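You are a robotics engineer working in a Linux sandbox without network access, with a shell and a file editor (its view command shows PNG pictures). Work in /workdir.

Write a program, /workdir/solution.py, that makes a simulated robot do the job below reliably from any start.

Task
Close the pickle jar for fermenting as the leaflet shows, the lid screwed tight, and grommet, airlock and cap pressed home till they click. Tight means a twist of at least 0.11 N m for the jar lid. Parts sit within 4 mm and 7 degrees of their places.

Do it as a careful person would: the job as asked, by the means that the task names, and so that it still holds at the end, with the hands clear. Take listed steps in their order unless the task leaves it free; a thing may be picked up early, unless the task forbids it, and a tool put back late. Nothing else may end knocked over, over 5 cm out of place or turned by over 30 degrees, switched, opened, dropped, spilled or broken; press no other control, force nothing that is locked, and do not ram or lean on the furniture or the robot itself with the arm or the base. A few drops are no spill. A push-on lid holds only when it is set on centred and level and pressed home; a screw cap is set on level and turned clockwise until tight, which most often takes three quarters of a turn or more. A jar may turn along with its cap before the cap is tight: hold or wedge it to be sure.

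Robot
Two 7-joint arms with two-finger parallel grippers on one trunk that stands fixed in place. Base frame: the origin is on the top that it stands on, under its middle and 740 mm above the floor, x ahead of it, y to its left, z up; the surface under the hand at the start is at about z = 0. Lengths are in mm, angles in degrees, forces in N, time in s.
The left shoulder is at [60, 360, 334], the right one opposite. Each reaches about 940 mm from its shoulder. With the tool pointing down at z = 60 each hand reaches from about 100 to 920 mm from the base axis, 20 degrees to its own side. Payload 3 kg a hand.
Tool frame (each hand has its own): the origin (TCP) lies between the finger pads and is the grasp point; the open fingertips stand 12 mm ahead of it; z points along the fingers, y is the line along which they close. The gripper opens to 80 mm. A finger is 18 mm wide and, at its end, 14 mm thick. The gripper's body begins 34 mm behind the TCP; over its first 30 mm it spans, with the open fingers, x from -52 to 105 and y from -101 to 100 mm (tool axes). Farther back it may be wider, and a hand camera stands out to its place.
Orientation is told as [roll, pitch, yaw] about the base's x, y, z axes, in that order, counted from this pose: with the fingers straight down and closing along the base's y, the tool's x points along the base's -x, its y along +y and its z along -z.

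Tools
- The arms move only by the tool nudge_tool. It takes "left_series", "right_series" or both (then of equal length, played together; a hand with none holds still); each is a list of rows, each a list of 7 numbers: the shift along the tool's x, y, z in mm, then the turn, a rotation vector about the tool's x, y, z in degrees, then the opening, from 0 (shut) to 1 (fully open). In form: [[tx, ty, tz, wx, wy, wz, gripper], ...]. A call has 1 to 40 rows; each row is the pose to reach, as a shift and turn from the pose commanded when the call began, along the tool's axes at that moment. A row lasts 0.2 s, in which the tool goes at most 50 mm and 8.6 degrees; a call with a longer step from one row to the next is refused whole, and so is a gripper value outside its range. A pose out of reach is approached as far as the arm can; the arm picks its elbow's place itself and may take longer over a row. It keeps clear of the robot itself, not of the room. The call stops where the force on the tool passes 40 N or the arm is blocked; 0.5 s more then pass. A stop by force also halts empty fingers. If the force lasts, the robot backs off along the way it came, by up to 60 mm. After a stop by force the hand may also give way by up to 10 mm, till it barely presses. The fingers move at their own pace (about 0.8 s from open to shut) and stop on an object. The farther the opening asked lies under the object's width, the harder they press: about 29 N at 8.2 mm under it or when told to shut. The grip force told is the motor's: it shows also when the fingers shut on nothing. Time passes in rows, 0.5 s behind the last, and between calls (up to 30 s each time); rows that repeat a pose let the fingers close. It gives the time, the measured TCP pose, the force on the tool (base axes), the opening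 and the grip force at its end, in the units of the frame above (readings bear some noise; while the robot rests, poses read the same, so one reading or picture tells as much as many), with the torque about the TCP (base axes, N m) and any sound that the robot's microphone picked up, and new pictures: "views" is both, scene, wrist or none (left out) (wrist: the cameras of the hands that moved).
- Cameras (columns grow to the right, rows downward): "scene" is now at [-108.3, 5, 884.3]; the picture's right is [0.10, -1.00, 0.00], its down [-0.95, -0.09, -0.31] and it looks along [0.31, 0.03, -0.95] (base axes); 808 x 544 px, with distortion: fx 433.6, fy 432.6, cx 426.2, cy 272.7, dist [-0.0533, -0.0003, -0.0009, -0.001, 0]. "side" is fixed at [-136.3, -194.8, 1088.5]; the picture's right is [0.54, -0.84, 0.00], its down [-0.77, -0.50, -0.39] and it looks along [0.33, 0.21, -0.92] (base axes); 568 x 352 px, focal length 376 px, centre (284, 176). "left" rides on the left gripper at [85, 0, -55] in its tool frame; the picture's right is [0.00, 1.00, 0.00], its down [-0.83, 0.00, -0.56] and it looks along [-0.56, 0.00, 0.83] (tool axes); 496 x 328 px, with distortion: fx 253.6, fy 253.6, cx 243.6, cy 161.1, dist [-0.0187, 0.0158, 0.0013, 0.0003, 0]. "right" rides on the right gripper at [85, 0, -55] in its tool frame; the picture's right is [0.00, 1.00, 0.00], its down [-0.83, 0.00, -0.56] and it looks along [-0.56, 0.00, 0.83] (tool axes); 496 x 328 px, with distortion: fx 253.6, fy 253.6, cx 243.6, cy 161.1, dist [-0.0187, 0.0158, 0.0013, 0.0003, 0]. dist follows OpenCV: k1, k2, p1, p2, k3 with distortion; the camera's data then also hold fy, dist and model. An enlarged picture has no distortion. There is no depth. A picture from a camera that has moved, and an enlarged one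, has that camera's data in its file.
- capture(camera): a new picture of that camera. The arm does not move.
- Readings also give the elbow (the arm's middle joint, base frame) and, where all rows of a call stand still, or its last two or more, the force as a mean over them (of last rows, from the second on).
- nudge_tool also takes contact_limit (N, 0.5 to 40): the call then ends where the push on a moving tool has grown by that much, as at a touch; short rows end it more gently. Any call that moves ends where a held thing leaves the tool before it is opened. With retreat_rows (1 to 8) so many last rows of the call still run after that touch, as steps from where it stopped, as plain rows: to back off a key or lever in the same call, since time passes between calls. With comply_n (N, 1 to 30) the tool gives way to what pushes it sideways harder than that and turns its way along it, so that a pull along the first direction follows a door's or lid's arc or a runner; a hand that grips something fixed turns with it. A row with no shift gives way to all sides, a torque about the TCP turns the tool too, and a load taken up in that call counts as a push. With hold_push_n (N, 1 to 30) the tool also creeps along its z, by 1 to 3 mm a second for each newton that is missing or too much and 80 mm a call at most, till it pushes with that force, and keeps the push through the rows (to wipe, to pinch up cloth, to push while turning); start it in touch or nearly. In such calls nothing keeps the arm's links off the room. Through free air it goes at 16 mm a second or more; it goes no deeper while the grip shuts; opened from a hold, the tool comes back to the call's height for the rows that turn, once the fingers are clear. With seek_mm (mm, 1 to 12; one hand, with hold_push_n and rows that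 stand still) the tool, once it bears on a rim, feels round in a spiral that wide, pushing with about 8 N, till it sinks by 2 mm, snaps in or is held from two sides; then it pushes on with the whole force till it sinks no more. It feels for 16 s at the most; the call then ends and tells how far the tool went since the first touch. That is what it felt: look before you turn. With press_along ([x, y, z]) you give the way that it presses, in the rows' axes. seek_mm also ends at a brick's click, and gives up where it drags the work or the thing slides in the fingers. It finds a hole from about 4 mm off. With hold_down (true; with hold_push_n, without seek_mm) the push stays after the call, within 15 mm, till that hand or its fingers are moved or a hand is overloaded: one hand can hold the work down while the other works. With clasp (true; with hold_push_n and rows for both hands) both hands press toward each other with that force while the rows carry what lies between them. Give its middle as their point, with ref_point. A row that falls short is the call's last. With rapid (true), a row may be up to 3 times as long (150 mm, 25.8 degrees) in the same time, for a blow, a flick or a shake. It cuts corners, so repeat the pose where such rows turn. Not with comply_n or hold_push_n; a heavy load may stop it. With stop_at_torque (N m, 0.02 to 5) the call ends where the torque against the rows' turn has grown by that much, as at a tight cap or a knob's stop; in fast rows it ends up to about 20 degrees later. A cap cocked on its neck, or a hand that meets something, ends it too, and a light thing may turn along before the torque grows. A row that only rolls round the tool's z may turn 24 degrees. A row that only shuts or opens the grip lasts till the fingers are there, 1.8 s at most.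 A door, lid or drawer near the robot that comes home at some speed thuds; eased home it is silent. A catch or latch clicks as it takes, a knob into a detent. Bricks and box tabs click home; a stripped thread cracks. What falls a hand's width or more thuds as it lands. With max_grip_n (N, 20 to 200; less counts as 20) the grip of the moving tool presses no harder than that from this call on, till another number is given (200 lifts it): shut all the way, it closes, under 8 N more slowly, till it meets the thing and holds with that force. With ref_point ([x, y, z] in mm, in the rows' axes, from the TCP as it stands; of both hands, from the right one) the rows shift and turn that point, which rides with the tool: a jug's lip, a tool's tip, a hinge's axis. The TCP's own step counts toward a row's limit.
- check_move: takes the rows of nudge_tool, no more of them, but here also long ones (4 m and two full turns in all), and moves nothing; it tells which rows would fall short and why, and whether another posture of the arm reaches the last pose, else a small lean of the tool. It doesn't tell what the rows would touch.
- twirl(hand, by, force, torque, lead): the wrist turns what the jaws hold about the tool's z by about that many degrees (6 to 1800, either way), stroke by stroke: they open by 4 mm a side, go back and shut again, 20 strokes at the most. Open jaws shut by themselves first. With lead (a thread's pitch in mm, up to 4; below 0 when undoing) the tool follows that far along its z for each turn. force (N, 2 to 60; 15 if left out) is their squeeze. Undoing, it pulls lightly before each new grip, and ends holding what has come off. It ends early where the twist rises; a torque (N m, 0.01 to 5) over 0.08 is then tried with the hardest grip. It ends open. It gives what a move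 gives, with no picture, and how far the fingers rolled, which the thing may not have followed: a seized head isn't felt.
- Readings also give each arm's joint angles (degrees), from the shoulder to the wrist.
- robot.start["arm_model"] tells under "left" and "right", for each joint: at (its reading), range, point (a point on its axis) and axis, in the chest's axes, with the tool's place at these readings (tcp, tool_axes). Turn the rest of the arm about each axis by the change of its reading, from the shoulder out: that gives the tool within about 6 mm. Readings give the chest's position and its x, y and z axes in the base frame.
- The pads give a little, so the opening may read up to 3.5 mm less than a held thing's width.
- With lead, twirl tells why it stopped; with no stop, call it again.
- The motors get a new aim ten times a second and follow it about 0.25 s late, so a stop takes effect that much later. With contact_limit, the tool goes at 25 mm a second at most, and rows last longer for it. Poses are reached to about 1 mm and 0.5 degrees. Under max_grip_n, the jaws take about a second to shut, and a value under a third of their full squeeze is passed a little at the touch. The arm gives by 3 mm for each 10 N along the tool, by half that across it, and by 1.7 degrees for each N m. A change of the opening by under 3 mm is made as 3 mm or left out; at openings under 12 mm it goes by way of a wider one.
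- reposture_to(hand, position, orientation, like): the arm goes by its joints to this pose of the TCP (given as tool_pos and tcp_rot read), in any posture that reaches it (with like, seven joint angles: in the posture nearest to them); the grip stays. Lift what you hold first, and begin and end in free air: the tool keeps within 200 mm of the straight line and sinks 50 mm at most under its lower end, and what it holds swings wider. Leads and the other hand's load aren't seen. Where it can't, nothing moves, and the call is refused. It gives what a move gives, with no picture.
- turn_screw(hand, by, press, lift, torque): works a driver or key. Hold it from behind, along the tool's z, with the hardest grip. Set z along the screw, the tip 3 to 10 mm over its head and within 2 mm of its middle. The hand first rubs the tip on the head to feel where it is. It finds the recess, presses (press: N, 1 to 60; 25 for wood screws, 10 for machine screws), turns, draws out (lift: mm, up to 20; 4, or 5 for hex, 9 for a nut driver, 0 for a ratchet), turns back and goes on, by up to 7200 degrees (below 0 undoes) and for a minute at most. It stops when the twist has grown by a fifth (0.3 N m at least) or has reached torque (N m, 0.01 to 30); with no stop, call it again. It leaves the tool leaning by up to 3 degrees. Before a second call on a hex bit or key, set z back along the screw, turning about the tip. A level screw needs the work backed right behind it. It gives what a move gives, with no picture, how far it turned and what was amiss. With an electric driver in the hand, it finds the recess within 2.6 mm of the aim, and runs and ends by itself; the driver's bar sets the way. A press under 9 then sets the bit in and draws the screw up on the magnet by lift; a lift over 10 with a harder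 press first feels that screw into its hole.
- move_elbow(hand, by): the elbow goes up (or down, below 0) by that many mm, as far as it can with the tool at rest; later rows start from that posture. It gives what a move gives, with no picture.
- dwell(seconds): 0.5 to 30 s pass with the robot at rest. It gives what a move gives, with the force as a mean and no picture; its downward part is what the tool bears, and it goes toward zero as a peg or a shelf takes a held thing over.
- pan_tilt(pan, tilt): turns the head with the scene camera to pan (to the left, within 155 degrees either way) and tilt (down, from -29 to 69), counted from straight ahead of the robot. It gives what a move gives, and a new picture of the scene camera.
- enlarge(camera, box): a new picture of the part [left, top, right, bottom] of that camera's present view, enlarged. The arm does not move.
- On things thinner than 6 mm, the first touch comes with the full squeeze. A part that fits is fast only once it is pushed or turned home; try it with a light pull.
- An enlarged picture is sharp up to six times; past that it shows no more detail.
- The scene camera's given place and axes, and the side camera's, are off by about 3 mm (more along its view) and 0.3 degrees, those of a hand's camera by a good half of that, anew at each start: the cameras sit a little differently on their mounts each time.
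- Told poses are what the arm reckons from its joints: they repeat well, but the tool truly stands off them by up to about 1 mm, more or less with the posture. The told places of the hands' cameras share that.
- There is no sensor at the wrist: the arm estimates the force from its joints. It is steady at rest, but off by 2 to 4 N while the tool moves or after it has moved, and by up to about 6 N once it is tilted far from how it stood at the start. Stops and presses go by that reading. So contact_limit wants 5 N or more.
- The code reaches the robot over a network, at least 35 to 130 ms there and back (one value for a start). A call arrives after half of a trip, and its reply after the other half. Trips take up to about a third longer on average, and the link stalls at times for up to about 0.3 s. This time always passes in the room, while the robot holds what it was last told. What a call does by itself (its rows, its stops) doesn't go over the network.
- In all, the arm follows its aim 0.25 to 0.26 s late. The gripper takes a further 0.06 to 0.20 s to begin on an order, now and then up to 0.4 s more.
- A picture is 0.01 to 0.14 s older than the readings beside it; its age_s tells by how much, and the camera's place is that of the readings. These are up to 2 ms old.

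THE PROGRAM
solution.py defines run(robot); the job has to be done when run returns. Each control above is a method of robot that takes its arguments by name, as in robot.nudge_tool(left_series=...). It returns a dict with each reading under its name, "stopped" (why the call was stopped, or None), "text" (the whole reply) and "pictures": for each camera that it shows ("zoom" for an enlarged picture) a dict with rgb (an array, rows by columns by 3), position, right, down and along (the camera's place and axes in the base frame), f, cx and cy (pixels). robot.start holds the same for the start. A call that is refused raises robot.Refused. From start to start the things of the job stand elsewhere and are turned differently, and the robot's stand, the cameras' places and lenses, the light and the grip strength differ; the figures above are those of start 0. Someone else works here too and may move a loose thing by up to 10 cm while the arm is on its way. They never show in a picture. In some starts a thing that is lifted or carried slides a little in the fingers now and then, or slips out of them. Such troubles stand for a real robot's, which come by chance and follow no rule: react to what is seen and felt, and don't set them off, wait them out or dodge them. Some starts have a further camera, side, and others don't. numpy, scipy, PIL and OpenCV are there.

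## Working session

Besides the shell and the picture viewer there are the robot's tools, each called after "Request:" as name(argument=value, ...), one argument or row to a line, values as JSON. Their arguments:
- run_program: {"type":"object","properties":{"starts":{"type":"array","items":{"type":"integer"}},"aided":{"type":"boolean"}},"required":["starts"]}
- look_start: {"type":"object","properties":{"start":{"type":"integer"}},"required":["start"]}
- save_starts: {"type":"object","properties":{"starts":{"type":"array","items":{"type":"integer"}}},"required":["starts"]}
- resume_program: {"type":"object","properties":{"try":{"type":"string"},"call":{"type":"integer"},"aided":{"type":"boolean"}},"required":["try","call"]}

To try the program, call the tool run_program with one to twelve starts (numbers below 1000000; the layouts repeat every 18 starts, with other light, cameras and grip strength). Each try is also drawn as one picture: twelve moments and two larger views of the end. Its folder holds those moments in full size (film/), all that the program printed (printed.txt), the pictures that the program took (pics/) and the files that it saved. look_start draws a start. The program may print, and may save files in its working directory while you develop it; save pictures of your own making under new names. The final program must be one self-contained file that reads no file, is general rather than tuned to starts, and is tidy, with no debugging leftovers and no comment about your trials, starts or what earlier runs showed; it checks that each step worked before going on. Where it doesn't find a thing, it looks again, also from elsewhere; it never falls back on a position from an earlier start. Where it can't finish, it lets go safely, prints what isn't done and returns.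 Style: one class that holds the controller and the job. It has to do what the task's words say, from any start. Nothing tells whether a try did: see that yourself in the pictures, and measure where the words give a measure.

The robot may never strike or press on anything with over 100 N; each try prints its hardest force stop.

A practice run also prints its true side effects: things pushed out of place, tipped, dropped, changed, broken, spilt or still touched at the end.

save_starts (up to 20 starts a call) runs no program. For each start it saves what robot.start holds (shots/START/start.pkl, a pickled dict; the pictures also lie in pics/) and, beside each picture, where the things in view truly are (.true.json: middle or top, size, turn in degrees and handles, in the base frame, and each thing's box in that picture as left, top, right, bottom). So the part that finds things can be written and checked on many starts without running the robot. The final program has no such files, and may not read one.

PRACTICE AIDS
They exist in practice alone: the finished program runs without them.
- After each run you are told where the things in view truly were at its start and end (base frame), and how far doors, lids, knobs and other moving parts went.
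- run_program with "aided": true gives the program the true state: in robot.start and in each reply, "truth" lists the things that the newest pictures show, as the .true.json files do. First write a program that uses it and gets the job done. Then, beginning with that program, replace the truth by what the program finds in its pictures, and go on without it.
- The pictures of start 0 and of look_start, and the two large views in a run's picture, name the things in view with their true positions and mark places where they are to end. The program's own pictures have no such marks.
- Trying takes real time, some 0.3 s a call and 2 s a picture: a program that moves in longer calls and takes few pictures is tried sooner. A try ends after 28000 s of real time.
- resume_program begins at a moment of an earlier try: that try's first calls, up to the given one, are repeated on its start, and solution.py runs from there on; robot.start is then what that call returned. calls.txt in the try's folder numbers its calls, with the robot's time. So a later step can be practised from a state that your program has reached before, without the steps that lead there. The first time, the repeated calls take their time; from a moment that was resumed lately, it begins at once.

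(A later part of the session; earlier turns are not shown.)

```bash
cd /workdir && cat src/c_kin.py src/d_move.py
```

```text
    # ------------------------------------------------------------------ arm model

    @staticmethod
    def rotation(roll, pitch, yaw):
        """The tool's axes for an orientation as the robot tells it."""
        return Rotation.from_euler("xyz", [roll, pitch, yaw], degrees=True).as_matrix() @ TOOL_DOWN

    @staticmethod
    def beads(start, end, radius):
        """A capsule as a row of balls, each x, y, z, radius."""
        count = 2 + int(np.linalg.norm(np.subtract(end, start)) / (0.8 * radius))
        return np.c_[np.linspace(start, end, count), np.full(count, radius)]

    def frames(self, joints):
        """The frames of the right arm's base, links and tool for each row of joint angles."""
        angles = np.radians(np.atleast_2d(joints) * JOINT_SIGN + JOINT_ZERO)
        frames = np.tile(np.eye(4), (len(angles), 9, 1, 1))
        frames[:, 0, :3, 3] = self.shoulder
        for i, (offset, length, twist) in enumerate(LINKS):
            c, s = np.cos(angles[:, i]), np.sin(angles[:, i])
            ct, st = np.cos(np.radians(twist)), np.sin(np.radians(twist))
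            link = frames[:, i + 1].copy()
            link[:, :3, 0] = np.c_[c, s * ct, s * st]
            link[:, :3, 1] = np.c_[-s, c * ct, c * st]
            link[:, :3, 2:] = [[0, offset], [-st, -length * st], [ct, length * ct]]
            frames[:, i + 1] = frames[:, i] @ link
        frames[:, 8] = frames[:, 7] @ [[-1, 0, 0, 0], [0, -1, 0, 0], [0, 0, 1, WRIST_TO_TCP], [0, 0, 0, 1]]
        return frames

    def tool_pose(self, hand, joints):
        """The tool's place and axes at these joint angles."""
        tool, flip = self.frames(joints)[0, 8], MIRROR[hand]
        return tool[:3, 3] * flip, tool[:3, :3] * np.outer(flip, flip)

    def follow(self, hand, joints, places, axes, rounds):
        """Brings each posture to its pose by least joint motion, as the robot does, and tells which arrive."""
        flip = MIRROR[hand]
        joints, places, axes = np.array(joints, float), places * flip, axes * np.outer(flip, flip)
        for _ in range(rounds):
            frames = self.frames(joints)
            tool = frames[:, 8]
            hinges = frames[:, 1:8, :3, 2] * JOINT_SIGN[:, None]
            levers = (tool[:, None, :3, 3] - frames[:, 1:8, :3, 3]) / 1000
            jacobian = np.concatenate([np.cross(hinges, levers), hinges], axis=2)
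            turn = Rotation.from_matrix(axes @ tool[:, :3, :3].transpose(0, 2, 1)).as_rotvec()
            error = np.c_[(places - tool[:, :3, 3]) / 1000, turn]
            gram = jacobian.transpose(0, 2, 1) @ jacobian + 1e-5 * np.eye(6)
            step = (jacobian @ np.linalg.solve(gram, error[..., None]))[..., 0]
            joints += np.degrees(step / np.maximum(1, np.abs(step).max(axis=1, keepdims=True) / 0.35))
        return joints, np.linalg.norm(error, axis=1) < 0.004

    def bulk(self, hand, joints):
        """The centres of the balls that stand for the arm, for each row of joint angles."""
        frames, points = self.frames(joints)[..., :3, :].swapaxes(2, 3), np.c_[self.balls[:, :3], np.ones(len(self.balls))]
        return np.hstack([points[self.ball_frame == i] @ frames[:, i] for i in range(9)]) * MIRROR[hand]

    @staticmethod
    def gap(centres, radii, others, other_radii):
        """The least gap between two sets of balls, for each posture."""
        centres, others = np.float32(centres), np.float32(others)
        distances = centres @ np.swapaxes(-2 * others, -1, -2)
        distances += (centres ** 2).sum(-1)[..., None]
        distances += (others ** 2).sum(-1)[..., None, :]
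        np.sqrt(np.abs(distances, out=distances), out=distances)
        distances -= np.float32(radii)[:, None]
        return (distances.min(axis=1) - other_radii).min(axis=1)

    def room_gap(self, centres, radii, ignore=()):
        """The least gap between balls and the things on the table, for each posture."""
        gaps = np.full(centres.shape[:2], 1000.0)
        for name, (place, axis) in self.things.items():
            if name in ignore:
                continue
            offset = centres - place
            radius, height = self.extent(name)
            along = offset @ axis
            across = np.sqrt(np.abs(offset ** 2 @ np.ones(3) - along ** 2)) - radius
            beyond = np.abs(along - height / 2) - height / 2
            gaps = np.minimum(gaps, np.hypot(np.maximum(across, 0), np.maximum(beyond, 0)))
        if self.leaflet is not None:
            x, y, heading = self.leaflet
            local = np.abs((centres - [x, y, 0]) @ Rotation.from_euler("z", heading, degrees=True).as_matrix()
                           - [0, 0, LEAFLET[2] / 2])
            local[..., 1] += 0.2 * np.clip(centres[..., 2], 0, LEAFLET[2])
            gaps = np.minimum(gaps, np.linalg.norm(np.maximum(local - np.divide(LEAFLET, 2), 0), axis=-1))
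        return (gaps - radii).min(axis=1)

    def foot_distance(self, points):
        """How far each point is from the upright axis of the nearer arm's foot."""
        return np.hypot(points[..., 0] - self.shoulder[0], np.abs(points[..., 1]) + self.shoulder[1])

    def fixed_gap(self, centres, radii, ignore):
        """The least gap between balls and all that stands still: the arms' feet, the mast and the things."""
        feet = np.hypot(np.maximum(self.foot_distance(centres) - FOOT_KEEP_OUT[0], 0),
                        np.maximum(centres[..., 2] - FOOT_KEEP_OUT[1], 0))
        return np.min([(feet - radii).min(axis=1) * 2, self.gap(centres, radii, self.mast[:, :3], self.mast[:, 3]),
                       self.room_gap(centres, radii, ignore)], axis=0)

    def link_gap(self, hand, joints):
        """How far each posture keeps the links from the things, the arm off the table and the elbow from straight."""
        centres, radii, frame = self.bulk(hand, joints), self.balls[:, 3], self.ball_frame
        links = (frame >= 3) & (frame < 8)
        gap = self.room_gap(centres[:, links], radii[links])
        return np.min([np.maximum(gap - POSTURE_DOUBT, (gap - 5) / 3), joints[:, 3] - LEAST_BEND,
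                       2 * (centres[..., 2] - radii)[:, frame >= 3].min(axis=1) - 6], axis=0)

    def clearance(self, hand, joints, other_joints, ignore=()):
        """How much room each posture leaves: to the joints' ends, the robot itself and the things about."""
        centres, radii, frame = self.bulk(hand, joints), self.balls[:, 3], self.ball_frame
        other = self.bulk(self.other(hand), other_joints)[0]
        moving, far, near = frame >= 3, frame >= 6, frame <= 2
        padded = radii + np.take(KEEP_OUT, frame)
        between = np.minimum(centres[..., 0] - self.rear, RAILINGS[1] - centres[..., 0])
        margin = np.minimum(joints - self.joint_range[:, 0], self.joint_range[:, 1] - joints).min(axis=1)
        return np.min([
            4 * margin - 8,
            self.gap(centres[:, moving], radii[moving], other, padded),
            self.gap(centres[:, far], radii[far], centres[:, near], padded[near]),
            self.gap(centres[:, frame == 8], radii[frame == 8], centres[:, frame == 5], radii[frame == 5]) + 15,
            self.fixed_gap(centres[:, moving], radii[moving], ignore),
            self.link_gap(hand, joints),
            (centres[:, moving, 0] - radii[moving]).min(axis=1) - REAR_LIMIT + 20,
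            (np.maximum(between, centres[..., 2] - RAILING_HEIGHT) - radii)[:, moving].min(axis=1),
            *(3 * np.abs(joints - dead_end)[:, :4].max(axis=1) - 24 for dead_end in self.dead_ends[hand]),
        ], axis=0)

    def load_gap(self, hand, joints, load, shifts, ignore):
        """How much room a part has, shifted so far from its pose, while the arm carries it in each posture."""
        name, place, axis = load
        points = self.surface(name, place, axis)[::3] + shifts[:, None]
        radii, arm = np.zeros(points.shape[1]), self.ball_frame <= 4
        return np.min([self.gap(points, radii, self.bulk(hand, joints)[:, arm], self.balls[arm, 3]),
                       self.gap(points, radii, self.mast[:, :3], self.mast[:, 3]),
                       self.room_gap(points, radii, ignore) + 5], axis=0)

    @staticmethod
    def finger_balls(opening):
        return np.array([[x, side * (opening / 2 + 7 + flare), z, 7]
                         for side in (-1, 1) for x in (-3, 3) for z, flare in ((6, 0), (-8, 1), (-22, 8))])

    def hand_gap(self, places, axes, opening, ignore):
        """The room that the hand alone, with its fingers so far open, has at each pose."""
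        body, fingers = ((places[:, None] + balls[:, :3] @ axes.swapaxes(1, 2), balls[:, 3])
                         for balls in (self.balls[self.ball_frame == 8], self.finger_balls(opening)))
        return np.min([self.fixed_gap(*fingers, ignore), self.fixed_gap(*body, set(ignore) - {"block"}),
                       2 * (body[0][..., 2] - body[1]).min(axis=1) - 6], axis=0)

    def postures(self, hand, places, axes):
        """Several postures for each pose, with the elbow in different places, and the pose that each reaches."""
        swivels = np.arange(-90, 91, 30)
        index = np.repeat(np.arange(len(places)), len(swivels))
        reach = places[index] * MIRROR[hand] - self.shoulder
        bearing = np.degrees(np.arctan2(reach[:, 1], reach[:, 0]))
        yaw = np.degrees(np.arctan2(-axes[index, 0, 1], axes[index, 1, 1])) * MIRROR[hand][1]
        joints = np.tile([0.0, 25, 0, 125, 0, 30, 0], (len(index), 1))
        joints[:, 2] = np.tile(swivels, len(places))
        joints[:, 0], joints[:, 4], joints[:, 6] = bearing - joints[:, 2], -joints[:, 2] / 2, bearing - yaw
        joints, reached = self.follow(hand, joints, places[index], axes[index], 25)
        middle = self.joint_range.mean(axis=1)
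        joints = (joints - middle + 180) % 360 - 180 + middle
        reached &= ((joints > self.joint_range[:, 0]) & (joints < self.joint_range[:, 1])).all(axis=1)
        return joints[reached], index[reached]

    def plan(self, hands, options, opening=0.0, ignore=(), load=None, wrist_spare=0.0):
        """Ranks ways of reaching one of the options (place, axes, cost, way out) from travel height.

        Each plan names the hand, its posture at the top of the approach and how the other arm is parked.
        """
        places, axes, costs, ways_out = (np.array(column) for column in zip(*options))
        # Each further attempt favours other options, so that it sees and takes things from another side.
        costs = costs + np.random.default_rng(self.attempt).uniform(0, 12 * bool(self.attempt), len(costs))
        spare = self.hand_gap(places, axes, opening, ignore)
        usable = np.argsort(costs - np.minimum(spare, AMPLE) + 1e3 * (spare <= 0))[:min(150, (spare > 0).sum())]
        plans = []
        for hand in hands if len(usable) else ():
            joints, index = self.postures(hand, places[usable], axes[usable])
            wrist = np.abs(joints[:, 6] - self.joint_range[6].mean())
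            joints, index, wrist = (a[wrist < 160 - wrist_spare] for a in (joints, usable[index], wrist))
            for heading in PARK_HEADINGS if len(index) else ():
                effort = costs[index] + 0.03 * np.abs(joints[:, 4]) + 0.01 * wrist
                effort = effort + (0 if self.parked[self.other(hand)] == heading else 3)
                room = np.minimum(self.clearance(hand, joints, np.array([-heading, *PARKED]), ignore), spare[index])
                best = np.argsort(effort - np.minimum(room, AMPLE) + 1e3 * (room <= 0))[:min(14, (room > 0).sum())]
                if len(best):
                    plans += self.trace(hand, heading, joints[best], places[index[best]], axes[index[best]],
                                        ways_out[index[best]], room[best], effort[best], opening, ignore, load)
        return sorted(plans, key=lambda plan: -plan["score"])

    def trace(self, hand, heading, joints, places, axes, ways_out, room, effort, opening, ignore, load):
        """Follows each posture from its pose back up to travel height, straight or slanting."""
        pick = np.repeat(np.arange(len(joints)), len(SLANTS))
        slants = np.tile(SLANTS @ np.eye(3)[:2], (len(joints), 1))
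        joints, places, axes, room = joints[pick], places[pick], axes[pick], room[pick]
        lifts, hovers = places + LIFT * UP, places + ways_out[pick]
        tops = hovers + slants
        tops[:, 2] = np.maximum(hovers[:, 2], TRAVEL_HEIGHT)
        parked = np.array([-heading, *PARKED])
        for stops in np.r_[np.linspace(lifts, hovers, 3), np.linspace(hovers, tops, 9)[1:]]:
            joints, reached = self.follow(hand, joints, stops, axes, 3)
            room = np.where(reached, np.minimum(room, self.clearance(hand, joints, parked, ignore)), -1)
            room = np.minimum(room, self.hand_gap(stops, axes, opening, ignore))
            if load:
                room = np.minimum(room, self.load_gap(hand, joints, load, stops - places, ignore))
        scores = np.minimum(room, AMPLE) - effort[pick] - 0.02 * np.linalg.norm(slants, axis=1)
        return [dict(hand=hand, park=heading, joints=joints[i], top=tops[i], hover=hovers[i], place=places[i],
                     axes=axes[i], room=room[i], score=scores[i]) for i in np.flatnonzero(room > 0)]

    # ------------------------------------------------------------------ motion

    def call(self, control, **arguments):
        """Runs one of the robot's controls and keeps its readings, and whether a part was heard to click or pop."""
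        reply = getattr(self.robot, control)(**arguments)
        if "time" in reply and "left_tool_pos" in reply:
            self.reading = reply
        heard = " ".join(line for line in reply["text"].splitlines() if line.startswith("heard"))
        self.clicked |= "snap" in heard
        self.doubts += "pop" in heard
        return reply

    def pose(self, hand):
        return np.array(self.reading[hand + "_tool_pos"]), self.rotation(*self.reading[hand + "_tcp_rot"])

    def joints(self, hand):
        return np.array(self.reading[hand + "_joint angles"])

    def row(self, hand, place, axes):
        """The shift and turn, along the tool's axes, that lead from the present pose to this one."""
        here, present = self.pose(hand)
        return np.r_[present.T @ (place - here), Rotation.from_matrix(present.T @ axes).as_rotvec(degrees=True)]

    def play(self, hand, rows, **options):
        """Plays rows of shift and turn at the present opening and gives the reason for a stop, if any."""
        series = [[*map(float, row), self.opening[hand] / FULL_OPENING] for row in rows]
        return self.call("nudge_tool", **{hand + "_series": series}, **options)["stopped"]

    def glide(self, hand, place, axes, pace=30.0, **options):
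        """Goes in a straight line, easing in and out, and gives the reason for a stop, if any."""
        row = self.row(hand, place, axes)
        count = int(min(36, np.ceil(max(np.linalg.norm(row[:3]) / pace, np.linalg.norm(row[3:]) / 7, 1))))
        shares = np.linspace(0, 1, count + 1)[1:] if count < 4 else np.r_[np.arange(0.5, count) / count, 1]
        return self.play(hand, np.outer(shares, row), **options)

    def move(self, hand, place, axes, pace=30.0, within=3.0, **options):
        """Goes to a pose through free air and makes sure that the tool is there."""
        for _ in range(4):
            miss = self.row(hand, place, axes)
            distance = np.linalg.norm(miss[:3])
            if distance < within and np.linalg.norm(miss[3:]) < max(within / 2, 0.5):
                return
            aim = place if distance > 2 else place + 0.35 * (self.pose(hand)[0] - place)
            stopped = self.glide(hand, aim, axes, pace, **options)
            if stopped:
                break
        if stopped or np.linalg.norm(self.pose(hand)[0] - place) > max(within, 3):
            raise self.blocked(hand, stopped)

    def blocked(self, hand, stopped):
        """Notes the arm's posture as one to plan round, and gives the error to raise."""
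        self.dead_ends[hand].append(self.joints(hand))
        return RuntimeError(f"the {hand} hand does not get where it should ({stopped or 'out of reach'})")

    def grip(self, hand, opening, force=FULL_SQUEEZE):
        """Sets the fingers and waits for them; they shut gently, so as to jolt nothing, and only then squeeze."""
        self.opening[hand] = float(np.clip(opening, 0, FULL_OPENING))
        self.play(hand, np.zeros((1 if opening else 3, 6)), max_grip_n=LIGHT_SQUEEZE)
        if not opening and force > LIGHT_SQUEEZE:
            self.play(hand, np.zeros((2, 6)), max_grip_n=force)

    def pinch(self, hand, name):
        """Grips a part on the jar, so slowly that a finger which touches first gives the jar no jolt."""
        width = PARTS[name].width
        openings = np.linspace(min(self.opening[hand], width + 9), width - 3, 20) / FULL_OPENING
        self.call("nudge_tool", **{hand + "_series": np.outer(openings, np.eye(7)[6]).tolist()}, max_grip_n=LIGHT_SQUEEZE)
        self.grip(hand, 0, PARTS[name].squeeze)

    def reposture(self, hand, joints):
        """Swings the arm, high above the table, into this posture."""
        place, axes = self.tool_pose(hand, joints)
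        angles = Rotation.from_matrix(axes @ TOOL_DOWN).as_euler("xyz", degrees=True)
        try:
            stopped = self.call("reposture_to", hand=hand, position=place.tolist(), orientation=angles.tolist(),
                                like=np.asarray(joints, float).tolist())["stopped"]
        except self.robot.Refused:
            return False
        if stopped:
            raise RuntimeError(f"the {hand} arm was stopped on its way: {stopped}")
        return np.linalg.norm(self.pose(hand)[0] - place) < 10

    def rise(self, hand):
        """Takes the hand back up to travel height by the way that it came."""
        while self.way_back[hand]:
            place, axes = self.way_back[hand].pop()
            if place[2] > self.pose(hand)[0][2] - 2:
                self.move(hand, place, axes, pace=40, within=8)
        place, axes = self.pose(hand)
        if place[2] < TRAVEL_HEIGHT - 15:
            self.move(hand, np.r_[place[:2], TRAVEL_HEIGHT], axes, within=8)

    def park(self, hand, heading):
        """Folds an arm up out of the other's way, facing that many degrees outward."""
        if self.parked[hand] != heading:
            self.rise(hand)
            self.parked[hand] = heading if self.reposture(hand, np.array([-heading, *PARKED])) else None
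        return self.parked[hand] == heading

    def approach(self, plans):
        """Brings a hand to the top of the first plan whose way down the robot finds clear, and gives that plan."""
        distinct = []
        for plan in plans:
            if len(distinct) < 8 and not any(plan["park"] == known["park"]
                                             and np.abs(plan["joints"] - known["joints"]).max() < 8 for known in distinct):
                distinct.append(plan)
        if plans:
            distinct.append(min(plans, key=lambda plan: np.abs(plan["joints"] - self.joints(plan["hand"])).sum()))
        for detour in (False, True):
            for plan in distinct[:4] if detour else distinct:
                hand = plan["hand"]
                self.rise(hand)
                if self.park(self.other(hand), plan["park"]) and (not detour or self.park(hand, PARK_HEADINGS[0])):
                    self.parked[hand] = None
                    if self.reposture(hand, plan["joints"]) and self.reachable(hand, self.waypoints(plan), plan["axes"]):
                        self.way_back[hand] = [(plan["top"], plan["axes"])]
                        return plan
        return None

    @staticmethod
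    def waypoints(plan):
        return [plan["hover"], plan["place"] + LIFT * UP, plan["place"]]

    def way_clear(self, hand, places, axes):
        """Whether the arm, as it will move from its present posture, stays clear on its way through these places."""
        corners, postures = [self.pose(hand)[0], *places], [self.joints(hand)[None]]
        for start, end in zip(corners, corners[1:]):
            for stop in np.linspace(start, end, 2 + int(np.linalg.norm(end - start) / 10))[1:]:
                postures.append(self.follow(hand, postures[-1], stop[None], axes[None], 3)[0])
        return self.link_gap(hand, np.vstack(postures)).min() > -0.5

    def reachable(self, hand, places, axes):
        """Whether the robot can take the hand through these places."""
        rows = [[*map(float, self.row(hand, place, axes)), self.opening[hand] / FULL_OPENING] for place in places]
        return (self.way_clear(hand, places, axes)
                and "fall short" not in self.call("check_move", **{hand + "_series": rows})["text"])

    def descend(self, hand, place, axes, **options):
        """Moves to a lower pose and notes it for the way back."""
        self.move(hand, place, axes, **options)
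        self.way_back[hand].append((np.array(place), axes))
```

```bash
cd /workdir && cat src/e_vision.py src/f_shapes.py src/g2_fallen.py
```

```text
    # ------------------------------------------------------------------ seeing edges

    @staticmethod
    def project(picture, points):
        """The pixels at which points show in a picture, and their depths."""
        local = (points - picture["position"]) @ np.array([picture["right"], picture["down"], picture["along"]]).T
        x, y = np.moveaxis(np.clip(local[..., :2] / np.maximum(local[..., 2:], 1), -1.6, 1.6), -1, 0)
        if "dist" in picture:
            k1, k2, p1, p2, k3 = picture["dist"]
            r2 = x * x + y * y
            gain = 1 + r2 * (k1 + r2 * (k2 + r2 * k3))
            x, y = (x * gain + 2 * p1 * x * y + p2 * (r2 + 2 * x * x),
                    y * gain + 2 * p2 * x * y + p1 * (r2 + 2 * y * y))
        pixels = np.stack([picture["f"] * x + picture["cx"], picture.get("fy", picture["f"]) * y + picture["cy"]], -1)
        return pixels, local[..., 2]

    @staticmethod
    def sample(image, pixels):
        """The image's values at these pixels; zero outside it."""
        flat = pixels.reshape(-1, 2).astype(np.float32) - PIXEL_MIDDLE
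        padded = np.resize(flat, (-(-len(flat) // 1024), 1024, 2))
        values = cv2.remap(image, padded, None, cv2.INTER_LINEAR).reshape(-1, *image.shape[2:])
        return values[:len(flat)].reshape(pixels.shape[:-1] + image.shape[2:])

    @staticmethod
    def edges(picture, blur):
        """The strength and direction of the colour edges, blurred by so many pixels, as a structure tensor."""
        image = cv2.GaussianBlur(picture["rgb"].astype(np.float32), (0, 0), blur)
        grey = image.mean(axis=2, keepdims=True)
        level = cv2.GaussianBlur(grey, (0, 0), 5 * blur)[..., None] + 20
        image = np.dstack([grey, 2 * (image - grey)])
        across, down = (cv2.Sobel(image, cv2.CV_32F, *order) * 0.31 * blur / level for order in ((1, 0), (0, 1)))
        return np.dstack([(across * across).sum(2), (across * down).sum(2), (down * down).sum(2)])

    def support(self, picture, edges, points, tangents):
        """How clearly, from 0 to 1, the picture shows an edge along the tangent at each point."""
        pixels = self.project(picture, points)[0]
        u, v = np.moveaxis(self.project(picture, points + 0.1 * tangents)[0] - pixels, -1, 0)
        uu, uv, vv = np.moveaxis(self.sample(edges, pixels), -1, 0)
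        across = np.maximum((uu * v * v - 2 * uv * u * v + vv * u * u) / (u * u + v * v + 1e-12), 0)
        strength = np.maximum(np.sqrt(across) - 2 * np.sqrt(np.maximum(uu + vv - across, 0)), 0)
        return strength / (strength + FAINT_EDGE)

    @staticmethod
    def lattice(spans, step):
        """All shifts within these spans, one step apart."""
        lines = [np.arange(-(span // step), span // step + 0.5) * step for span in spans]
        return np.stack(np.meshgrid(*lines, indexing="ij"), -1).reshape(-1, len(spans))

    def climb(self, rate, best, step, finest):
        """Climbs from the given values to where the rating is highest, in ever smaller steps."""
        moves = self.lattice(np.ones(len(best)), 1)
        for _ in range(40):
            ratings = rate(best + step * moves)
            best = best + step * moves[ratings.argmax()]
            if not moves[ratings.argmax()].any():
                step /= 2
                if step < finest:
                    break
        return best, ratings.max()

    def calibrate(self, hand, picture):
        """Finds a hand camera's true place on its gripper from the dark-to-bright edges of the open fingers."""
        place, axes = self.pose(hand)
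        half = round(self.reading[hand + "_width"]) / 2
        line = np.vstack([np.linspace(*edge, 16) for edge in FINGER_EDGES])
        dark, bright = (np.vstack([(line + [0, half + aside, 0]) * [1, side, 1] for side in (-1, 1)])
                        for aside in (-0.4, 0.4))
        grey = cv2.GaussianBlur(picture["rgb"].astype(np.float32).mean(axis=2), (0, 0), 0.8)

        def rate(shifts):
            pad, finger = (self.sample(grey, self.project(picture, place + (points - shifts[:, None]) @ axes.T)[0])
                           for points in (dark, bright))
            return np.sqrt(np.maximum(finger - pad, 0)).mean(axis=1)

        shifts = self.lattice((7, 7, 7), 0.5)
        shift = self.climb(rate, shifts[rate(shifts).argmax()], 0.25, 0.03)[0]
        self.mounts[hand] = {key: np.asarray(picture[key]) @ axes for key in ("right", "down", "along")}
        self.mounts[hand]["position"] = (picture["position"] - place) @ axes + shift

    def mounted(self, hand, picture):
        """A hand camera's picture with its calibrated place and the fingers that show in it."""
        place, axes = self.pose(hand)
        picture = dict(picture, **{key: axes @ vector for key, vector in self.mounts[hand].items()})
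        return dict(picture, position=place + picture["position"], hand=(place, axes, self.reading[hand + "_width"]))

    # ------------------------------------------------------------------ fitting shapes

    @staticmethod
    def extent(name):
        """A thing's radius and height."""
        return max(body[0] for body in SHAPES[name][0]), SHAPES[name][0][-1][2]

    @staticmethod
    def unit(vector):
        return vector / np.maximum(np.linalg.norm(vector, axis=-1, keepdims=True), 1e-9)

    @staticmethod
    def surface(name, place, axis, margin=0.0):
        """Points all over a thing's mantle."""
        turn = np.radians(np.arange(0, 360, 18))
        rim = np.c_[np.cos(turn), np.sin(turn)] @ np.linalg.svd(axis[None])[2][1:]
        return np.vstack([place + height * axis + (radius + margin) * rim
                          for radius, *ends in SHAPES[name][0] for height in np.linspace(*ends, 4)])

    @staticmethod
    def behind(name, place, axis, points, eye):
        """Which of the points a thing hides from the eye."""
        along, rise = (points - place) @ axis, (eye - points) @ axis + 1e-9
        start = points - place - along[..., None] * axis
        drift = eye - points - rise[..., None] * axis
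        nearest = -(start * drift).sum(-1) / ((drift * drift).sum(-1) + 1e-9)
        hidden = np.zeros(along.shape, bool)
        for radius, low, high in SHAPES[name][0]:
            enter, leave = np.clip(np.sort([(low + 0.3 - along) / rise, (high - 0.3 - along) / rise], axis=0), 0, 1)
            passing = start + np.clip(nearest, enter, leave)[..., None] * drift
            hidden |= (leave > enter) & (np.linalg.norm(passing, axis=-1) < radius - 0.3)
        return hidden

    def behind_fingers(self, picture, points):
        """Which of the points the fingers hide from their hand's camera."""
        place, axes, width = picture["hand"]
        eye, local = (picture["position"] - place) @ axes, (points - place) @ axes
        hidden = np.zeros(points.shape[:-1], bool)
        for box in FINGER_BOXES:
            for side in (-1, 1):
                corners = np.add(box, [0, width / 2, 0]) * [1, side, 1]
                enter, leave = np.sort([(corner - local) / (eye - local + 1e-9) for corner in corners], axis=0)
                hidden |= np.maximum(enter.max(-1), 0) < leave.min(-1)
        return hidden

    def outline(self, name, place, axis, picture, others=()):
        """Points on those edges of a thing that the picture can show, and the edges' directions there."""
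        eye = picture["position"]
        aside = self.unit(np.cross(axis, eye - place + 1e-6))
        toward = np.cross(aside, axis)
        bodies, marks = SHAPES[name]
        points, tangents = [], []
        for radius, low, high in bodies:
            lean = min(radius / ((eye - place) @ toward), 1)
            heights = np.arange(low + 1.5, high, 3)[:, None]
            for side in (-1, 1) if lean < 0.9 else ():
                points.append(place + heights * axis + radius * (lean * toward + side * np.sqrt(1 - lean ** 2) * aside))
                tangents.append(np.tile(axis, (len(heights), 1)))
        for radius, height in [(radius, end) for radius, *ends in bodies for end in ends] + marks:
            turn = np.linspace(0, 2 * np.pi, int(30 + radius), endpoint=False)[:, None]
            points.append(place + height * axis + radius * (np.cos(turn) * toward + np.sin(turn) * aside))
            tangents.append(np.cos(turn) * aside - np.sin(turn) * toward)
        opaque = sum(map(len, points[:-len(marks)] if name == "jar" else points))
        points, tangents = np.vstack(points), np.vstack(tangents)
        pixels = self.project(picture, points)[0]
        seen = ((pixels > 3) & (pixels < np.array(picture["rgb"].shape[1::-1]) - 3)).all(axis=1)
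        seen[:opaque] &= ~self.behind(name, place, axis, points[:opaque], eye)
        for solid in others:
            seen &= ~self.behind(*solid, points, eye)
        if "hand" in picture:
            seen &= ~self.behind_fingers(picture, points)
        return points[seen], tangents[seen]

    def fit(self, picture, name, place, axis, freedoms, spans, others=(), trust=0.0):
        """Fits a thing's outline to the picture's edges; gives its place, its axis and how well it fits.

        Each freedom is a shift and a turn about the thing's middle, of about a millimetre, searched within its span.
        The given pose is kept unless another fits better by about as much as it is trusted.
        """
        freedoms, spans = np.array(freedoms, float), np.array(spans, float)
        half = self.extent(name)[1] / 2
        scale = picture["f"] / self.project(picture, place + half * axis)[1]
        step = max(1 / scale, (np.prod(2 * spans) / 2500) ** (1 / len(spans)))
        moves, moved_so_far, quality = self.lattice(spans, step), 0.0, 0.0
        for blur in (max(0.7 * step * scale, 1.2), 2.0, 1.2):
            points, tangents = self.outline(name, place, axis, picture, others)
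            if len(points) < 25:
                return place, axis, 0.0
            edges, middle = self.edges(picture, blur), place + half * axis

            def rate(values):
                shifts = values @ freedoms
                turns = Rotation.from_rotvec(shifts[:, 3:]).as_matrix().transpose(0, 2, 1)
                moved = (points - middle) @ turns + middle + shifts[:, None, :3]
                far = ((moved_so_far + values) ** 2).sum(axis=1)
                return self.support(picture, edges, moved, tangents @ turns).mean(axis=1) + trust * 4 / (far + 4)

            best, quality = self.climb(rate, moves[rate(moves).argmax()], 0.5 * blur / scale, 0.1 * blur / scale)
            axis = Rotation.from_rotvec((best @ freedoms)[3:]).apply(axis)
            place = middle + (best @ freedoms)[:3] - half * axis
            moves, moved_so_far = self.lattice(np.ones(len(spans)) * 2, 1) * 0.5 * blur / scale, moved_so_far + best
        return place, axis, quality - trust * 4 / (moved_so_far @ moved_so_far + 4)

    # ------------------------------------------------------------------ finding a fallen part

    @staticmethod
    def floor(point):
        """The height of what a fallen part rests on if its bulk is at this point: the block or the table."""
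        return BLOCK_HEIGHT * (point[2] > BLOCK_HEIGHT + 1)

    def look_round(self, name, spot):
        """Slanting close-ups of a spot from all sides that a hand can get to."""
        views, mount = [], self.mounts["right"]
        for side in range(0, 360, 90):
            turns = [(self.rotation(0, tilt, side + yaw), abs(tilt + 18) + abs(yaw) / 3)
                     for tilt in (-18, -5, 15) for yaw in range(-30, 31, 15)]
            options = [(spot - axes @ (mount["position"] + distance * mount["along"]), axes, cost + distance / 4, 0 * UP)
                       for axes, cost in turns for distance in (190, 330)]
            plan = self.approach(self.plan(HANDS, options, FULL_OPENING))
            if plan:
                hand = plan["hand"]
                self.grip(hand, FULL_OPENING)
                self.descend(hand, plan["place"], plan["axes"])
                views += [self.view(self.zoom(hand, [spot], 45 + TUMBLERS[name][0]), view["wood"])
                          for view in self.look([hand])]
        return views

    def densest(self, views, name, near):
        """The middle of the largest lump near a spot that has a part's colour in all the views that see it."""
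        points = near + self.lattice((50, 50, 50), 2.5)
        seen, own = np.moveaxis([self.layer(view, name, points[None], 0)[0, :, :2] for view in views], -1, 0)
        lump = (seen.sum(axis=0) >= 2) & (own >= 0.5 * seen).all(axis=0) & (points[:, 2] > 0)
        return points[gaussian_filter(lump.reshape(41, 41, 41) * 1.0, self.extent(name)[0] / 4).argmax()]

    def stencil(self, view, name, centre):
        """A small square of a close-up round this centre: where it sees, and where it shows the part's colour."""
        middle, depth = self.project(view, centre)
        gain = 56 * depth / view["f"] / (np.hypot(self.extent(name)[0], TUMBLERS[name][0]) + 8)
        pixels = middle + (np.dstack(np.mgrid[-64:64, -64:64][::-1]) + PIXEL_MIDDLE) / gain
        seen = np.float32(self.sample(view["cover"], pixels) > 0.9 * UNCOVERED)
        own = seen * np.clip(2.5 * self.likeness(self.sample(view["colour"], pixels), name) - 0.5, 0, 1)
        # Shade and gloss leave holes in the patch.
        own = np.maximum(own, seen * binary_fill_holes(binary_closing(own > 0.3, iterations=2)))
        patches = cv2.connectedComponents(np.uint8(own > 0))[1]
        own *= np.isin(patches, patches[52:76, 52:76])
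        cx, cy = ([view["cx"], view["cy"]] - middle) * gain + 64
        return dict(view, f=view["f"] * gain, fy=view["f"] * gain, cx=cx, cy=cy, seen=seen, own=own)

    def overlap(self, stencils, name, centre, axis, floor):
        """How well, from 0 to 1, a part's silhouette covers the patches of its colour in the stencils."""
        bodies = self.surface(name, centre - TUMBLERS[name][0] * axis, axis).reshape(len(SHAPES[name][0]), -1, 3)
        bodies[..., 2] = np.maximum(bodies[..., 2], floor - 1)
        shared, joined = 0, 1
        for stencil in stencils:
            mask = np.zeros_like(stencil["seen"])
            for pixels in self.project(stencil, bodies)[0]:
                cv2.fillConvexPoly(mask, cv2.convexHull(np.int32(16 * (pixels - PIXEL_MIDDLE))), 1, shift=4)
            shared += (mask * stencil["own"]).sum()
            joined += np.maximum(mask * np.maximum(stencil["seen"], UNSEEN), stencil["own"]).sum()
        return shared / joined

    def fit_silhouette(self, views, name, centre):
        """The centre and axis at which a part best covers its colour in the views, and how well it does."""
        stencils, fits = [self.stencil(view, name, centre) for view in views], []
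        floor = self.floor(centre) * (name in FOOT_HEIGHTS)
        guesses = Rotation.random(200, 0).apply(UP)
        for guess in sorted(guesses, key=lambda axis: -self.overlap(stencils, name, centre, axis, floor)):
            if len(fits) < 16 and all(guess @ fit[3] < 0.8 for fit in fits):
                swings = np.linalg.svd(guess[None])[2][1:] / 15

                def pose(values):
                    return centre + values[:3], self.unit(guess + values[3:] @ swings)

                best = minimize(lambda values: -self.overlap(stencils, name, *pose(values), floor), np.zeros(5),
                                method="Nelder-Mead",
                                options=dict(initial_simplex=3 * np.eye(6)[:, 1:], xatol=0.15, fatol=1e-3))
                fits.append((*pose(best.x), -best.fun, guess))
        return max(fits, key=lambda fit: fit[2])[:3]

    def end_light(self, views, name, centre, outward):
        """How much brighter than its side one end of a hollow part looks; its mouth looks darker."""
        radius, height = self.extent(name)
        across = np.linalg.svd(outward[None])[2][1:]
        disc = centre + height / 2 * outward + self.lattice((0.7, 0.7), 0.1) @ across * (radius - 3)
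        lights = []
        for view in views:
            toward = self.unit(view["position"] - centre)
            if toward @ outward > 0.3 and self.in_sight(view, disc).all():
                around = Rotation.from_rotvec(np.outer(np.linspace(-0.9, 0.9, 15), outward))
                side = centre + radius * around.apply(self.unit(across @ toward) @ across)
                end_red, side_red = (self.sample(view["colour"], self.project(view, points)[0]) @ [1, 0, 1]
                                     for points in (disc, side))
                lights.append(np.percentile(end_red, 25) - np.median(side_red))
        return np.mean(lights) if lights else MOUTH_SHADE * (1 + 2.5 * np.hypot(*outward[:2]))

    def locate(self, name, near):
        """Looks from all sides whether a light part lies near a spot, and if so notes how it lies."""
        views = self.covered(self.look_round(name, near), self.things.keys() - {name, "block"})
        if len(views) < 2:
            return False
        centre, axis, quality = self.fit_silhouette(views, name, self.densest(views, name, near))
        if abs(axis[2]) > np.cos(np.radians(22)):
            axis = np.sign(axis[2]) * UP
        if name in HOLLOW:
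            axis = max((axis, -axis), key=lambda head: self.end_light(views, name, centre, head))
        place = centre - TUMBLERS[name][0] * axis
        if not self.floor(centre):
            place[2] -= np.clip(self.surface(name, place, axis)[:, 2].min() - 0.5, -3, 3)
            place[2] *= axis[2] < 1
        found = quality > OVERLAPS[self.attempt > 2]
        if found:
            self.things[name] = (place, axis)
        return found

    def find_stray(self, name):
        """Tries the likeliest spots of the survey for a light part that may have fallen, and tells if it is there."""
        views = self.covered(self.views, self.things.keys() - {name, "block"} | set(self.stack))
        taken = [self.lattice((70, 90, 10), 10) + self.shoulder * MIRROR[hand] * [1, 1, 0] for hand in HANDS]
        taken.append(self.lattice((100, 70, 30), 10) + [-30, 0, 30])
        for _ in range(3):
            for view, points in product(views, taken):
                self.cover(view, points)
            finds = [(*self.search(views, name, heights=[height]), height) for height in (12, 24, 36, 66)]
            place, score, height = max(finds, key=lambda find: find[1])
            if score > SIGHTED / 3 and self.locate(name, np.r_[place[:2], height]):
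                return True
            taken = [self.lattice((30, 30, 10), 10) + np.r_[place[:2], height]]
        return False
```

```bash
cd /workdir && cat src/g_survey.py
```

```text
    # ------------------------------------------------------------------ finding things

    def view(self, picture, wood=None):
        """Adds to a picture the depth at which the robot shows in it and its colours relative to the table's wood."""
        balls = [self.mast] + [np.c_[self.bulk(hand, self.joints(hand))[0], self.balls[:, 3]] for hand in HANDS]
        for hand in HANDS:
            place, axes = self.pose(hand)
            fingers = self.finger_balls(self.reading[hand + "_width"])
            balls.append(np.c_[place + fingers[:, :3] @ axes.T, fingers[:, 3] + 4])
        balls = np.vstack(balls)
        pixels, depths = self.project(picture, balls[:, :3])
        slant = np.linalg.norm(balls[:, :3] - picture["position"], axis=1) / np.maximum(depths, 1)
        cover = np.full(picture["rgb"].shape[:2], UNCOVERED, np.float32)
        for i in np.argsort(-depths):
            if depths[i] > 1.5 * balls[i, 3] + 40 and slant[i] < 1.8:
                radius = (balls[i, 3] + 2) * picture["f"] / depths[i] * np.sqrt(slant[i])
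                cv2.circle(cover, tuple(pixels[i].astype(int).tolist()), int(radius) + 1, float(depths[i]), -1)
        red, green, blue = np.moveaxis(np.log(picture["rgb"].astype(np.float32) + 6), -1, 0)
        view = dict(picture, cover=cover, colour=np.dstack([red - green, blue - green, green]))
        if wood is None:
            table = self.ground(TABLE_MIDDLE, (280, 520), 15)
            colours = self.sample(view["colour"], self.project(view, table)[0])
            woody = self.in_sight(view, table) & (np.abs(colours[..., :2] - WOOD) < WOOD_SPREAD).all(axis=-1)
            if woody.sum() < 60:
                return None
            wood = np.median(colours[woody], axis=0)
        return dict(view, colour=view["colour"] - wood, wood=wood)

    def in_sight(self, view, points):
        """Which points lie in the picture and are not hidden by the robot."""
        pixels, depths = self.project(view, points)
        return (depths > 50) & (self.sample(view["cover"], pixels) > depths)

    def cover(self, view, points):
        """Marks the part of a view that a convex thing with these points on it takes up."""
        pixels, depths = self.project(view, points)
        near = depths > 0.55 * np.linalg.norm(points - view["position"], axis=1)
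        if near.sum() > 2:
            cv2.fillConvexPoly(view["cover"], cv2.convexHull(pixels[near].astype(np.int32)), 0)

    def cover_thing(self, view, name, place, axis):
        self.cover(view, self.surface(name, place, axis, 3))

    def cover_leaflet(self, view):
        if self.leaflet is not None:
            x, y, heading = self.leaflet
            along, across = self.lattice((1, 1), 0.0625).T
            faces = np.c_[along / 2, across / 2, 1 - np.abs(across)] * LEAFLET
            self.cover(view, Rotation.from_euler("z", heading, degrees=True).apply(faces) + [x, y, 0])

    @staticmethod
    def likeness(colours, name):
        """How surely, from 0 to 1, each colour is that of the named thing rather than of wood or anything else."""
        own, wood = (np.exp(-0.5 * (((colours - mean) / spread) ** 2).sum(-1))
                     for mean, spread in (COLOURS[name], COLOURS["wood"]))
        return (own / (own + (name != "wood") * wood + 0.05)).astype(np.float32)

    def layer(self, view, name, ground, height):
        """On a level grid at this height: where the view sees, and where it sees the thing's colour and wood."""
        points = ground + height * UP
        seen = self.in_sight(view, points).astype(np.float32)
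        colours = self.sample(view["colour"], self.project(view, points)[0])
        own = np.max([self.likeness(colours, part) for part in [name] + self.stack * (name == "jar")], axis=0)
        return np.dstack([seen, seen * own, seen * self.likeness(colours, "wood")])

    @staticmethod
    def ground(middle, spans, step):
        """A grid of points on the table."""
        x, y = (centre + np.arange(-span, span + 1, step) for centre, span in zip(middle, spans))
        return np.dstack(np.meshgrid(x, y, [0.0], indexing="ij")).reshape(len(x), len(y), 3)

    @staticmethod
    def average(image, mask):
        return cv2.filter2D(image, -1, (mask / mask.sum()).astype(np.float32), borderType=cv2.BORDER_CONSTANT)

    def search(self, views, name, middle=TABLE_MIDDLE, spans=TABLE_SPANS, heights=()):
        """Where the views best show a patch of a thing's colour and size with wood round it, and how well."""
        radius, heights = SLICES[name][0], heights or SLICES[name][1]
        step = 2.5 if radius < 20 else 4.0
        ground = self.ground(middle, spans, step) + PARTS["lid"].seat * (name == self.vessel() == "lid") * UP
        distance = np.linalg.norm(self.ground((0, 0), [step * ((radius + 18) // step)] * 2, step), axis=-1)
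        total, weight = 0, 0.25
        for view in views:
            layers = np.array([self.layer(view, name, ground, height) for height in heights])
            layers = np.dstack([layers[..., :2].min(axis=0), layers[..., 0].min(axis=0) * layers[..., 2].max(axis=0)])
            inside = self.average(layers, distance < radius - 1)
            ring = self.average(layers, (distance > radius + 4) & (distance < radius + 16))
            sight = inside[..., 0] ** 2 * np.clip(ring[..., 0], 0, 1) ** 0.5
            inside, ring = (part / (part[..., :1] + 0.01) for part in (inside, ring))
            total = total + sight * (inside[..., 1] - ring[..., 1]) * (0.25 + 0.75 * ring[..., 2])
            weight = weight + sight
        score = total / weight
        best = np.unravel_index(score.argmax(), score.shape)
        return ground[best] + FOOT_HEIGHTS.get(name, 0) * UP, score[best]

    def search_leaflet(self, views):
        """How well at best the views show the folded leaflet near the jar, with wood round it, and its place and heading."""
        jar = self.search(views, "jar")[0]
        ground, local = self.ground(jar[:2], [LEAFLET_RANGE + 240] * 2, 10), self.ground((0, 0), (270, 270), 10)
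        shares = np.array([0.02, 0.3, 0.6, 0.85])
        layers = np.array([[self.layer(view, "leaflet", ground, share * LEAFLET[2]) for view in views] for share in shares])
        paper = (layers @ [1, 1, -3]).sum(axis=1) / (layers[..., 0].sum(axis=1) + 0.5)
        paper[:, self.foot_distance(ground) < FOOT_KEEP_OUT[0] - 15] = -8
        wood, near = layers[0, ..., 2].max(axis=0), np.linalg.norm(ground - jar, axis=-1) < LEAFLET_RANGE
        found = []
        for heading in range(0, 180, 4):
            turned = np.moveaxis(local @ Rotation.from_euler("z", heading, degrees=True).as_matrix(), -1, 0)
            along, across = np.abs(turned[0]) - LEAFLET[0] / 2, np.abs(turned[1]) - LEAFLET[1] / 2
            ring = np.abs(np.maximum(along, across) - 20) < 15
            # The pale floor beyond the table has no wood both at an end and along a side.
            end, side = (np.max([self.average(wood, ring & (edge < 0) & (sense * way > 0)) for sense in (1, -1)], axis=0)
                         for edge, way in zip((across, along), turned))
            score = np.mean([self.average(level, np.maximum(along, across + share * LEAFLET[1] / 2) < 0)
                             for share, level in zip(shares, paper)], axis=0)
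            score = score * self.average(wood, ring) * np.minimum(end, side) * near
            best = np.unravel_index(score.argmax(), score.shape)
            found.append((score[best], (*ground[best][:2], heading)))
        return max(found)

    def search_rear(self, views):
        """How far back a railing may stand: just beyond where the views from straight above show the table to end."""
        ground = self.ground((-100, 0), (100, 300), 10)
        layers = [self.layer(view, "wood", ground, 0) * (view["along"][2] < -0.99) for view in views]
        seen, _, wood = np.sum(layers, axis=(0, 2)).T
        return min(RAILINGS[0], ground[wood > seen / 2 + 2, 0, 0].min(initial=0) - 70)

    def picture(self, camera):
        picture = self.call("capture", camera=camera)["pictures"][camera]
        return self.mounted(camera, picture) if camera in HANDS else picture

    def look(self, cameras):
        """New views of these cameras, as far as they show the table, with a held part covered."""
        views = [view for view in map(self.view, map(self.picture, cameras)) if view is not None]
        for view in views if self.held else ():
            self.cover_thing(view, *self.held_part())
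        return views

    def covered(self, views, names):
        """Copies of the views with the leaflet and these things covered."""
        views = [dict(view, cover=view["cover"].copy()) for view in views]
        for view in views:
            self.cover_leaflet(view)
            for name in self.things.keys() & names:
                self.cover_thing(view, name, *self.things[name])
        return views

    def fixed_cameras(self):
        return [camera for camera in self.robot.start["pictures"] if camera not in HANDS]

    def look_from(self, spot):
        """Points a hand's camera straight down from a spot high above the table and gives its view."""
        hands = [self.held[0]] if self.held else HANDS
        turns = [(self.rotation(0, CAMERA_PITCH, yaw), abs(yaw) / 20) for yaw in (0, -15, 15, -60, 60, 180)]
        offset = self.mounts[hands[0]]["position"]
        plan = self.approach(self.plan(hands, [(spot - axes @ offset, axes, cost, 0 * UP) for axes, cost in turns]))
        return self.look([plan["hand"]]) if plan else []

    def survey(self, wanted):
        """Looks over the table, from further places if need be, till the wanted things and the leaflet are found."""
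        unsure = self.leaflet is None
        early = self.look(self.fixed_cameras()) if unsure else []
        self.views = self.look_from(np.array(LOOKOUTS[0], float))
        for count, spot in enumerate(LOOKOUTS[1:]):
            self.views += self.look_from(np.array(spot, float)) + self.look(self.fixed_cameras())
            if unsure:
                score, self.leaflet = self.search_leaflet(early + self.views)
                unsure, self.rear = score < LEAFLET_SIGHTED, self.search_rear(self.views)
            found = self.find_things(max(1 - 0.1 * count, 0.6))
            missing = [name for name in wanted if name not in found]
            if not missing and not unsure and count >= min(self.attempt - 1, 3):
                break
        if missing:
            raise RuntimeError("this was not found: " + ", ".join(missing))

    def on_table(self, name):
        """Whether a large part shows clearly anywhere on the table."""
        views = [view for spot in LOOKOUTS for view in self.look_from(np.array(spot, float))]
        return self.spot(views + self.look(self.fixed_cameras()), name, self.loose(), 1) is not None

    def vessel(self):
        """The thing by which the jar is best seen from above."""
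        return "lid" if "lid" in self.stack else "jar"

    def loose(self):
        """The jar and the parts that stand about, the largest first."""
        taken = ["jar", *self.stack, self.stray, self.held and self.held[1]]
        return [self.vessel()] + [name for name in SLICES if name not in taken]

    def spot(self, views, name, others, strictness, *area):
        """Where the views show a thing clearly enough once the others are covered, or None."""
        stack = ["jar"] + self.stack if name != self.vessel() else []
        place, score = self.search(self.covered(views, others + stack), name, *area)
        return place if score > strictness * (JAR_SIGHTED if name == self.vessel() else SIGHTED) else None

    def find_things(self, strictness):
        """Searches the survey's views for the jar and the loose parts and gives those that show."""
        found = []
        for name in self.loose():
            area = ()
            if name == "airlock" and "grommet" in found:
                area = self.things["grommet"][0][:2], (75, 75)
            elif name == self.vessel() and self.stack:
                area = self.things[name][0][:2], (125, 125)
            place = self.spot(self.views, name, found, strictness * (0.75 if area else 1), *area)
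            if place is not None:
                self.note(name, place)
                found.append(name)
        if {"grommet", "airlock"} <= set(found):
            self.things["block"] = ((self.things["grommet"][0] + self.things["airlock"][0]) / 2 * [1, 1, 0], UP)
        return found

    def note(self, name, place):
        """Notes where a thing stands, and with it those that it stands together with."""
        stack = ["jar"] + self.stack
        company = stack if name in stack and name != "press" else ["block"] * (name == "airlock" != self.stray)
        was, axis = self.things.get(name, (place, UP))
        for other in self.things.keys() & company:
            self.things[other] = (self.things[other][0] + (place - was) * [1, 1, 0], UP)
        self.things[name] = (place, axis)

    def glance(self, hand):
        """Looks whether the things in a hand's view are still in their places, and tells if one has been moved."""
        views, moved = self.look([hand]), False
        for name in self.loose() if views else ():
            was, others = self.things[name][0], [other for other in self.loose() if other != name]
            place = self.spot(views, name, others, 1.25, was[:2], (125, 125))
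            top = was + (SLICES[name][1][-1] - FOOT_HEIGHTS.get(name, 0)) * UP
            if (place is not None and np.linalg.norm((place - was)[:2]) > (28 if name == self.vessel() else 20)
                    and self.in_sight(self.covered(views, others)[0], top)):
                self.note(name, place)
                moved = True
        return moved

    def zoom(self, hand, points, radius):
        """An enlarged picture, from a hand's camera, of all that lies within this radius of the points."""
        camera = self.mounted(hand, self.robot.start["pictures"][hand])
        size = np.array(camera["rgb"].shape[1::-1])
        pixels, depths = self.project(camera, np.array(points))
        reach = (radius * camera["f"] / np.maximum(depths, 30))[:, None] * 1.1
        box = np.clip([(pixels - reach).min(axis=0), (pixels + reach).max(axis=0)], 0, size).astype(int)
        if (box[1] - box[0]).min() < 12:
            raise RuntimeError(f"what the {hand} camera should see is out of its view")
        return self.mounted(hand, self.call("enlarge", camera=hand, box=box.ravel().tolist())["pictures"]["zoom"])

    def close_up(self, hand, name, place, axis, margin):
        """An enlarged picture of a thing, or of the top of a tall one."""
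        radius, height = self.extent(name)
        return self.zoom(hand, place + np.outer([max(height - 90, 0), height], axis), radius + margin)

    def pinpoint(self, hand, name, span, rise=0.0, trust=0.0):
        """Measures a standing thing's place in a close-up and gives it, with how well the outline fits."""
        place, axis = self.things[name]
        others = [self.held_part()] if self.held else []
        # Of a bell in the airlock the top still shows, through the cup's mouth.
        others += [(other, self.things[other][0] - 8 * (name == "bell") * UP, UP) for other in self.stack if other != name]
        freedoms, spans = (np.r_[SLIDE, RAISE], (span, span, rise)) if rise else (SLIDE, (span, span))
        picture = self.close_up(hand, name, place, axis, span + 3)
        place, _, quality = self.fit(picture, name, place, axis, freedoms, spans, others, trust)
        return place, quality

    def held_part(self):
        """The name, place and axis of the part in the hand."""
        hand, name, offset, axis = self.held
        place, axes = self.pose(hand)
        return name, place + axes @ offset, axes @ axis

    def check_held(self):
        hand, name = self.held[:2]
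        if abs(self.reading[hand + "_width"] - PARTS[name].width) > 7:
            if np.linalg.norm((self.held_part()[1] - self.seat(name))[:2]) < 25:
                self.lost_over_jar = name
            self.held = None
            raise RuntimeError(f"the {name} is not in the {hand} hand")

    def measure_held(self, strict=True):
        """Measures in a close-up how the held part sits between the fingers."""
        self.check_held()
        hand = self.held[0]
        name, place, axis = self.held_part()
        tool, axes = self.pose(hand)
        picture = self.close_up(hand, name, place, axis, 10)
        swing = axes[:, 1] / max(self.extent(name)[0], self.extent(name)[1] / 2)
        freedoms, spans = [np.r_[axes[:, 0], 0, 0, 0], np.r_[axes[:, 2], 0, 0, 0], np.r_[0, 0, 0, swing]], (7, 7, 5)
        if self.angle(self.unit(picture["position"] - tool), axis) < 32:
            # Seen from its end, it does not show how it leans.
            freedoms, spans = freedoms[:2], spans[:2]
        if name == "grommet":
            # Squeezed flat between black pads, it shows too little for more than how far it has slid down.
            picture["right"] = picture["right"] * min((self.reading[hand + "_width"] + 2) / (2 * self.extent(name)[0]), 1)
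            freedoms, spans = RAISE, (4,)
        for scope in (1, 1.8):
            foot, lean, quality = self.fit(picture, name, place, axis, freedoms, scope * np.array(spans), trust=TRUST)
            if quality > (GLASS_FITS if name == "airlock" else FITS) or name == "grommet":
                self.held = (hand, name, (foot - tool) @ axes, lean @ axes)
                return
        if strict:
            raise RuntimeError(f"the {name} does not sit in the {hand} hand as it should")
```

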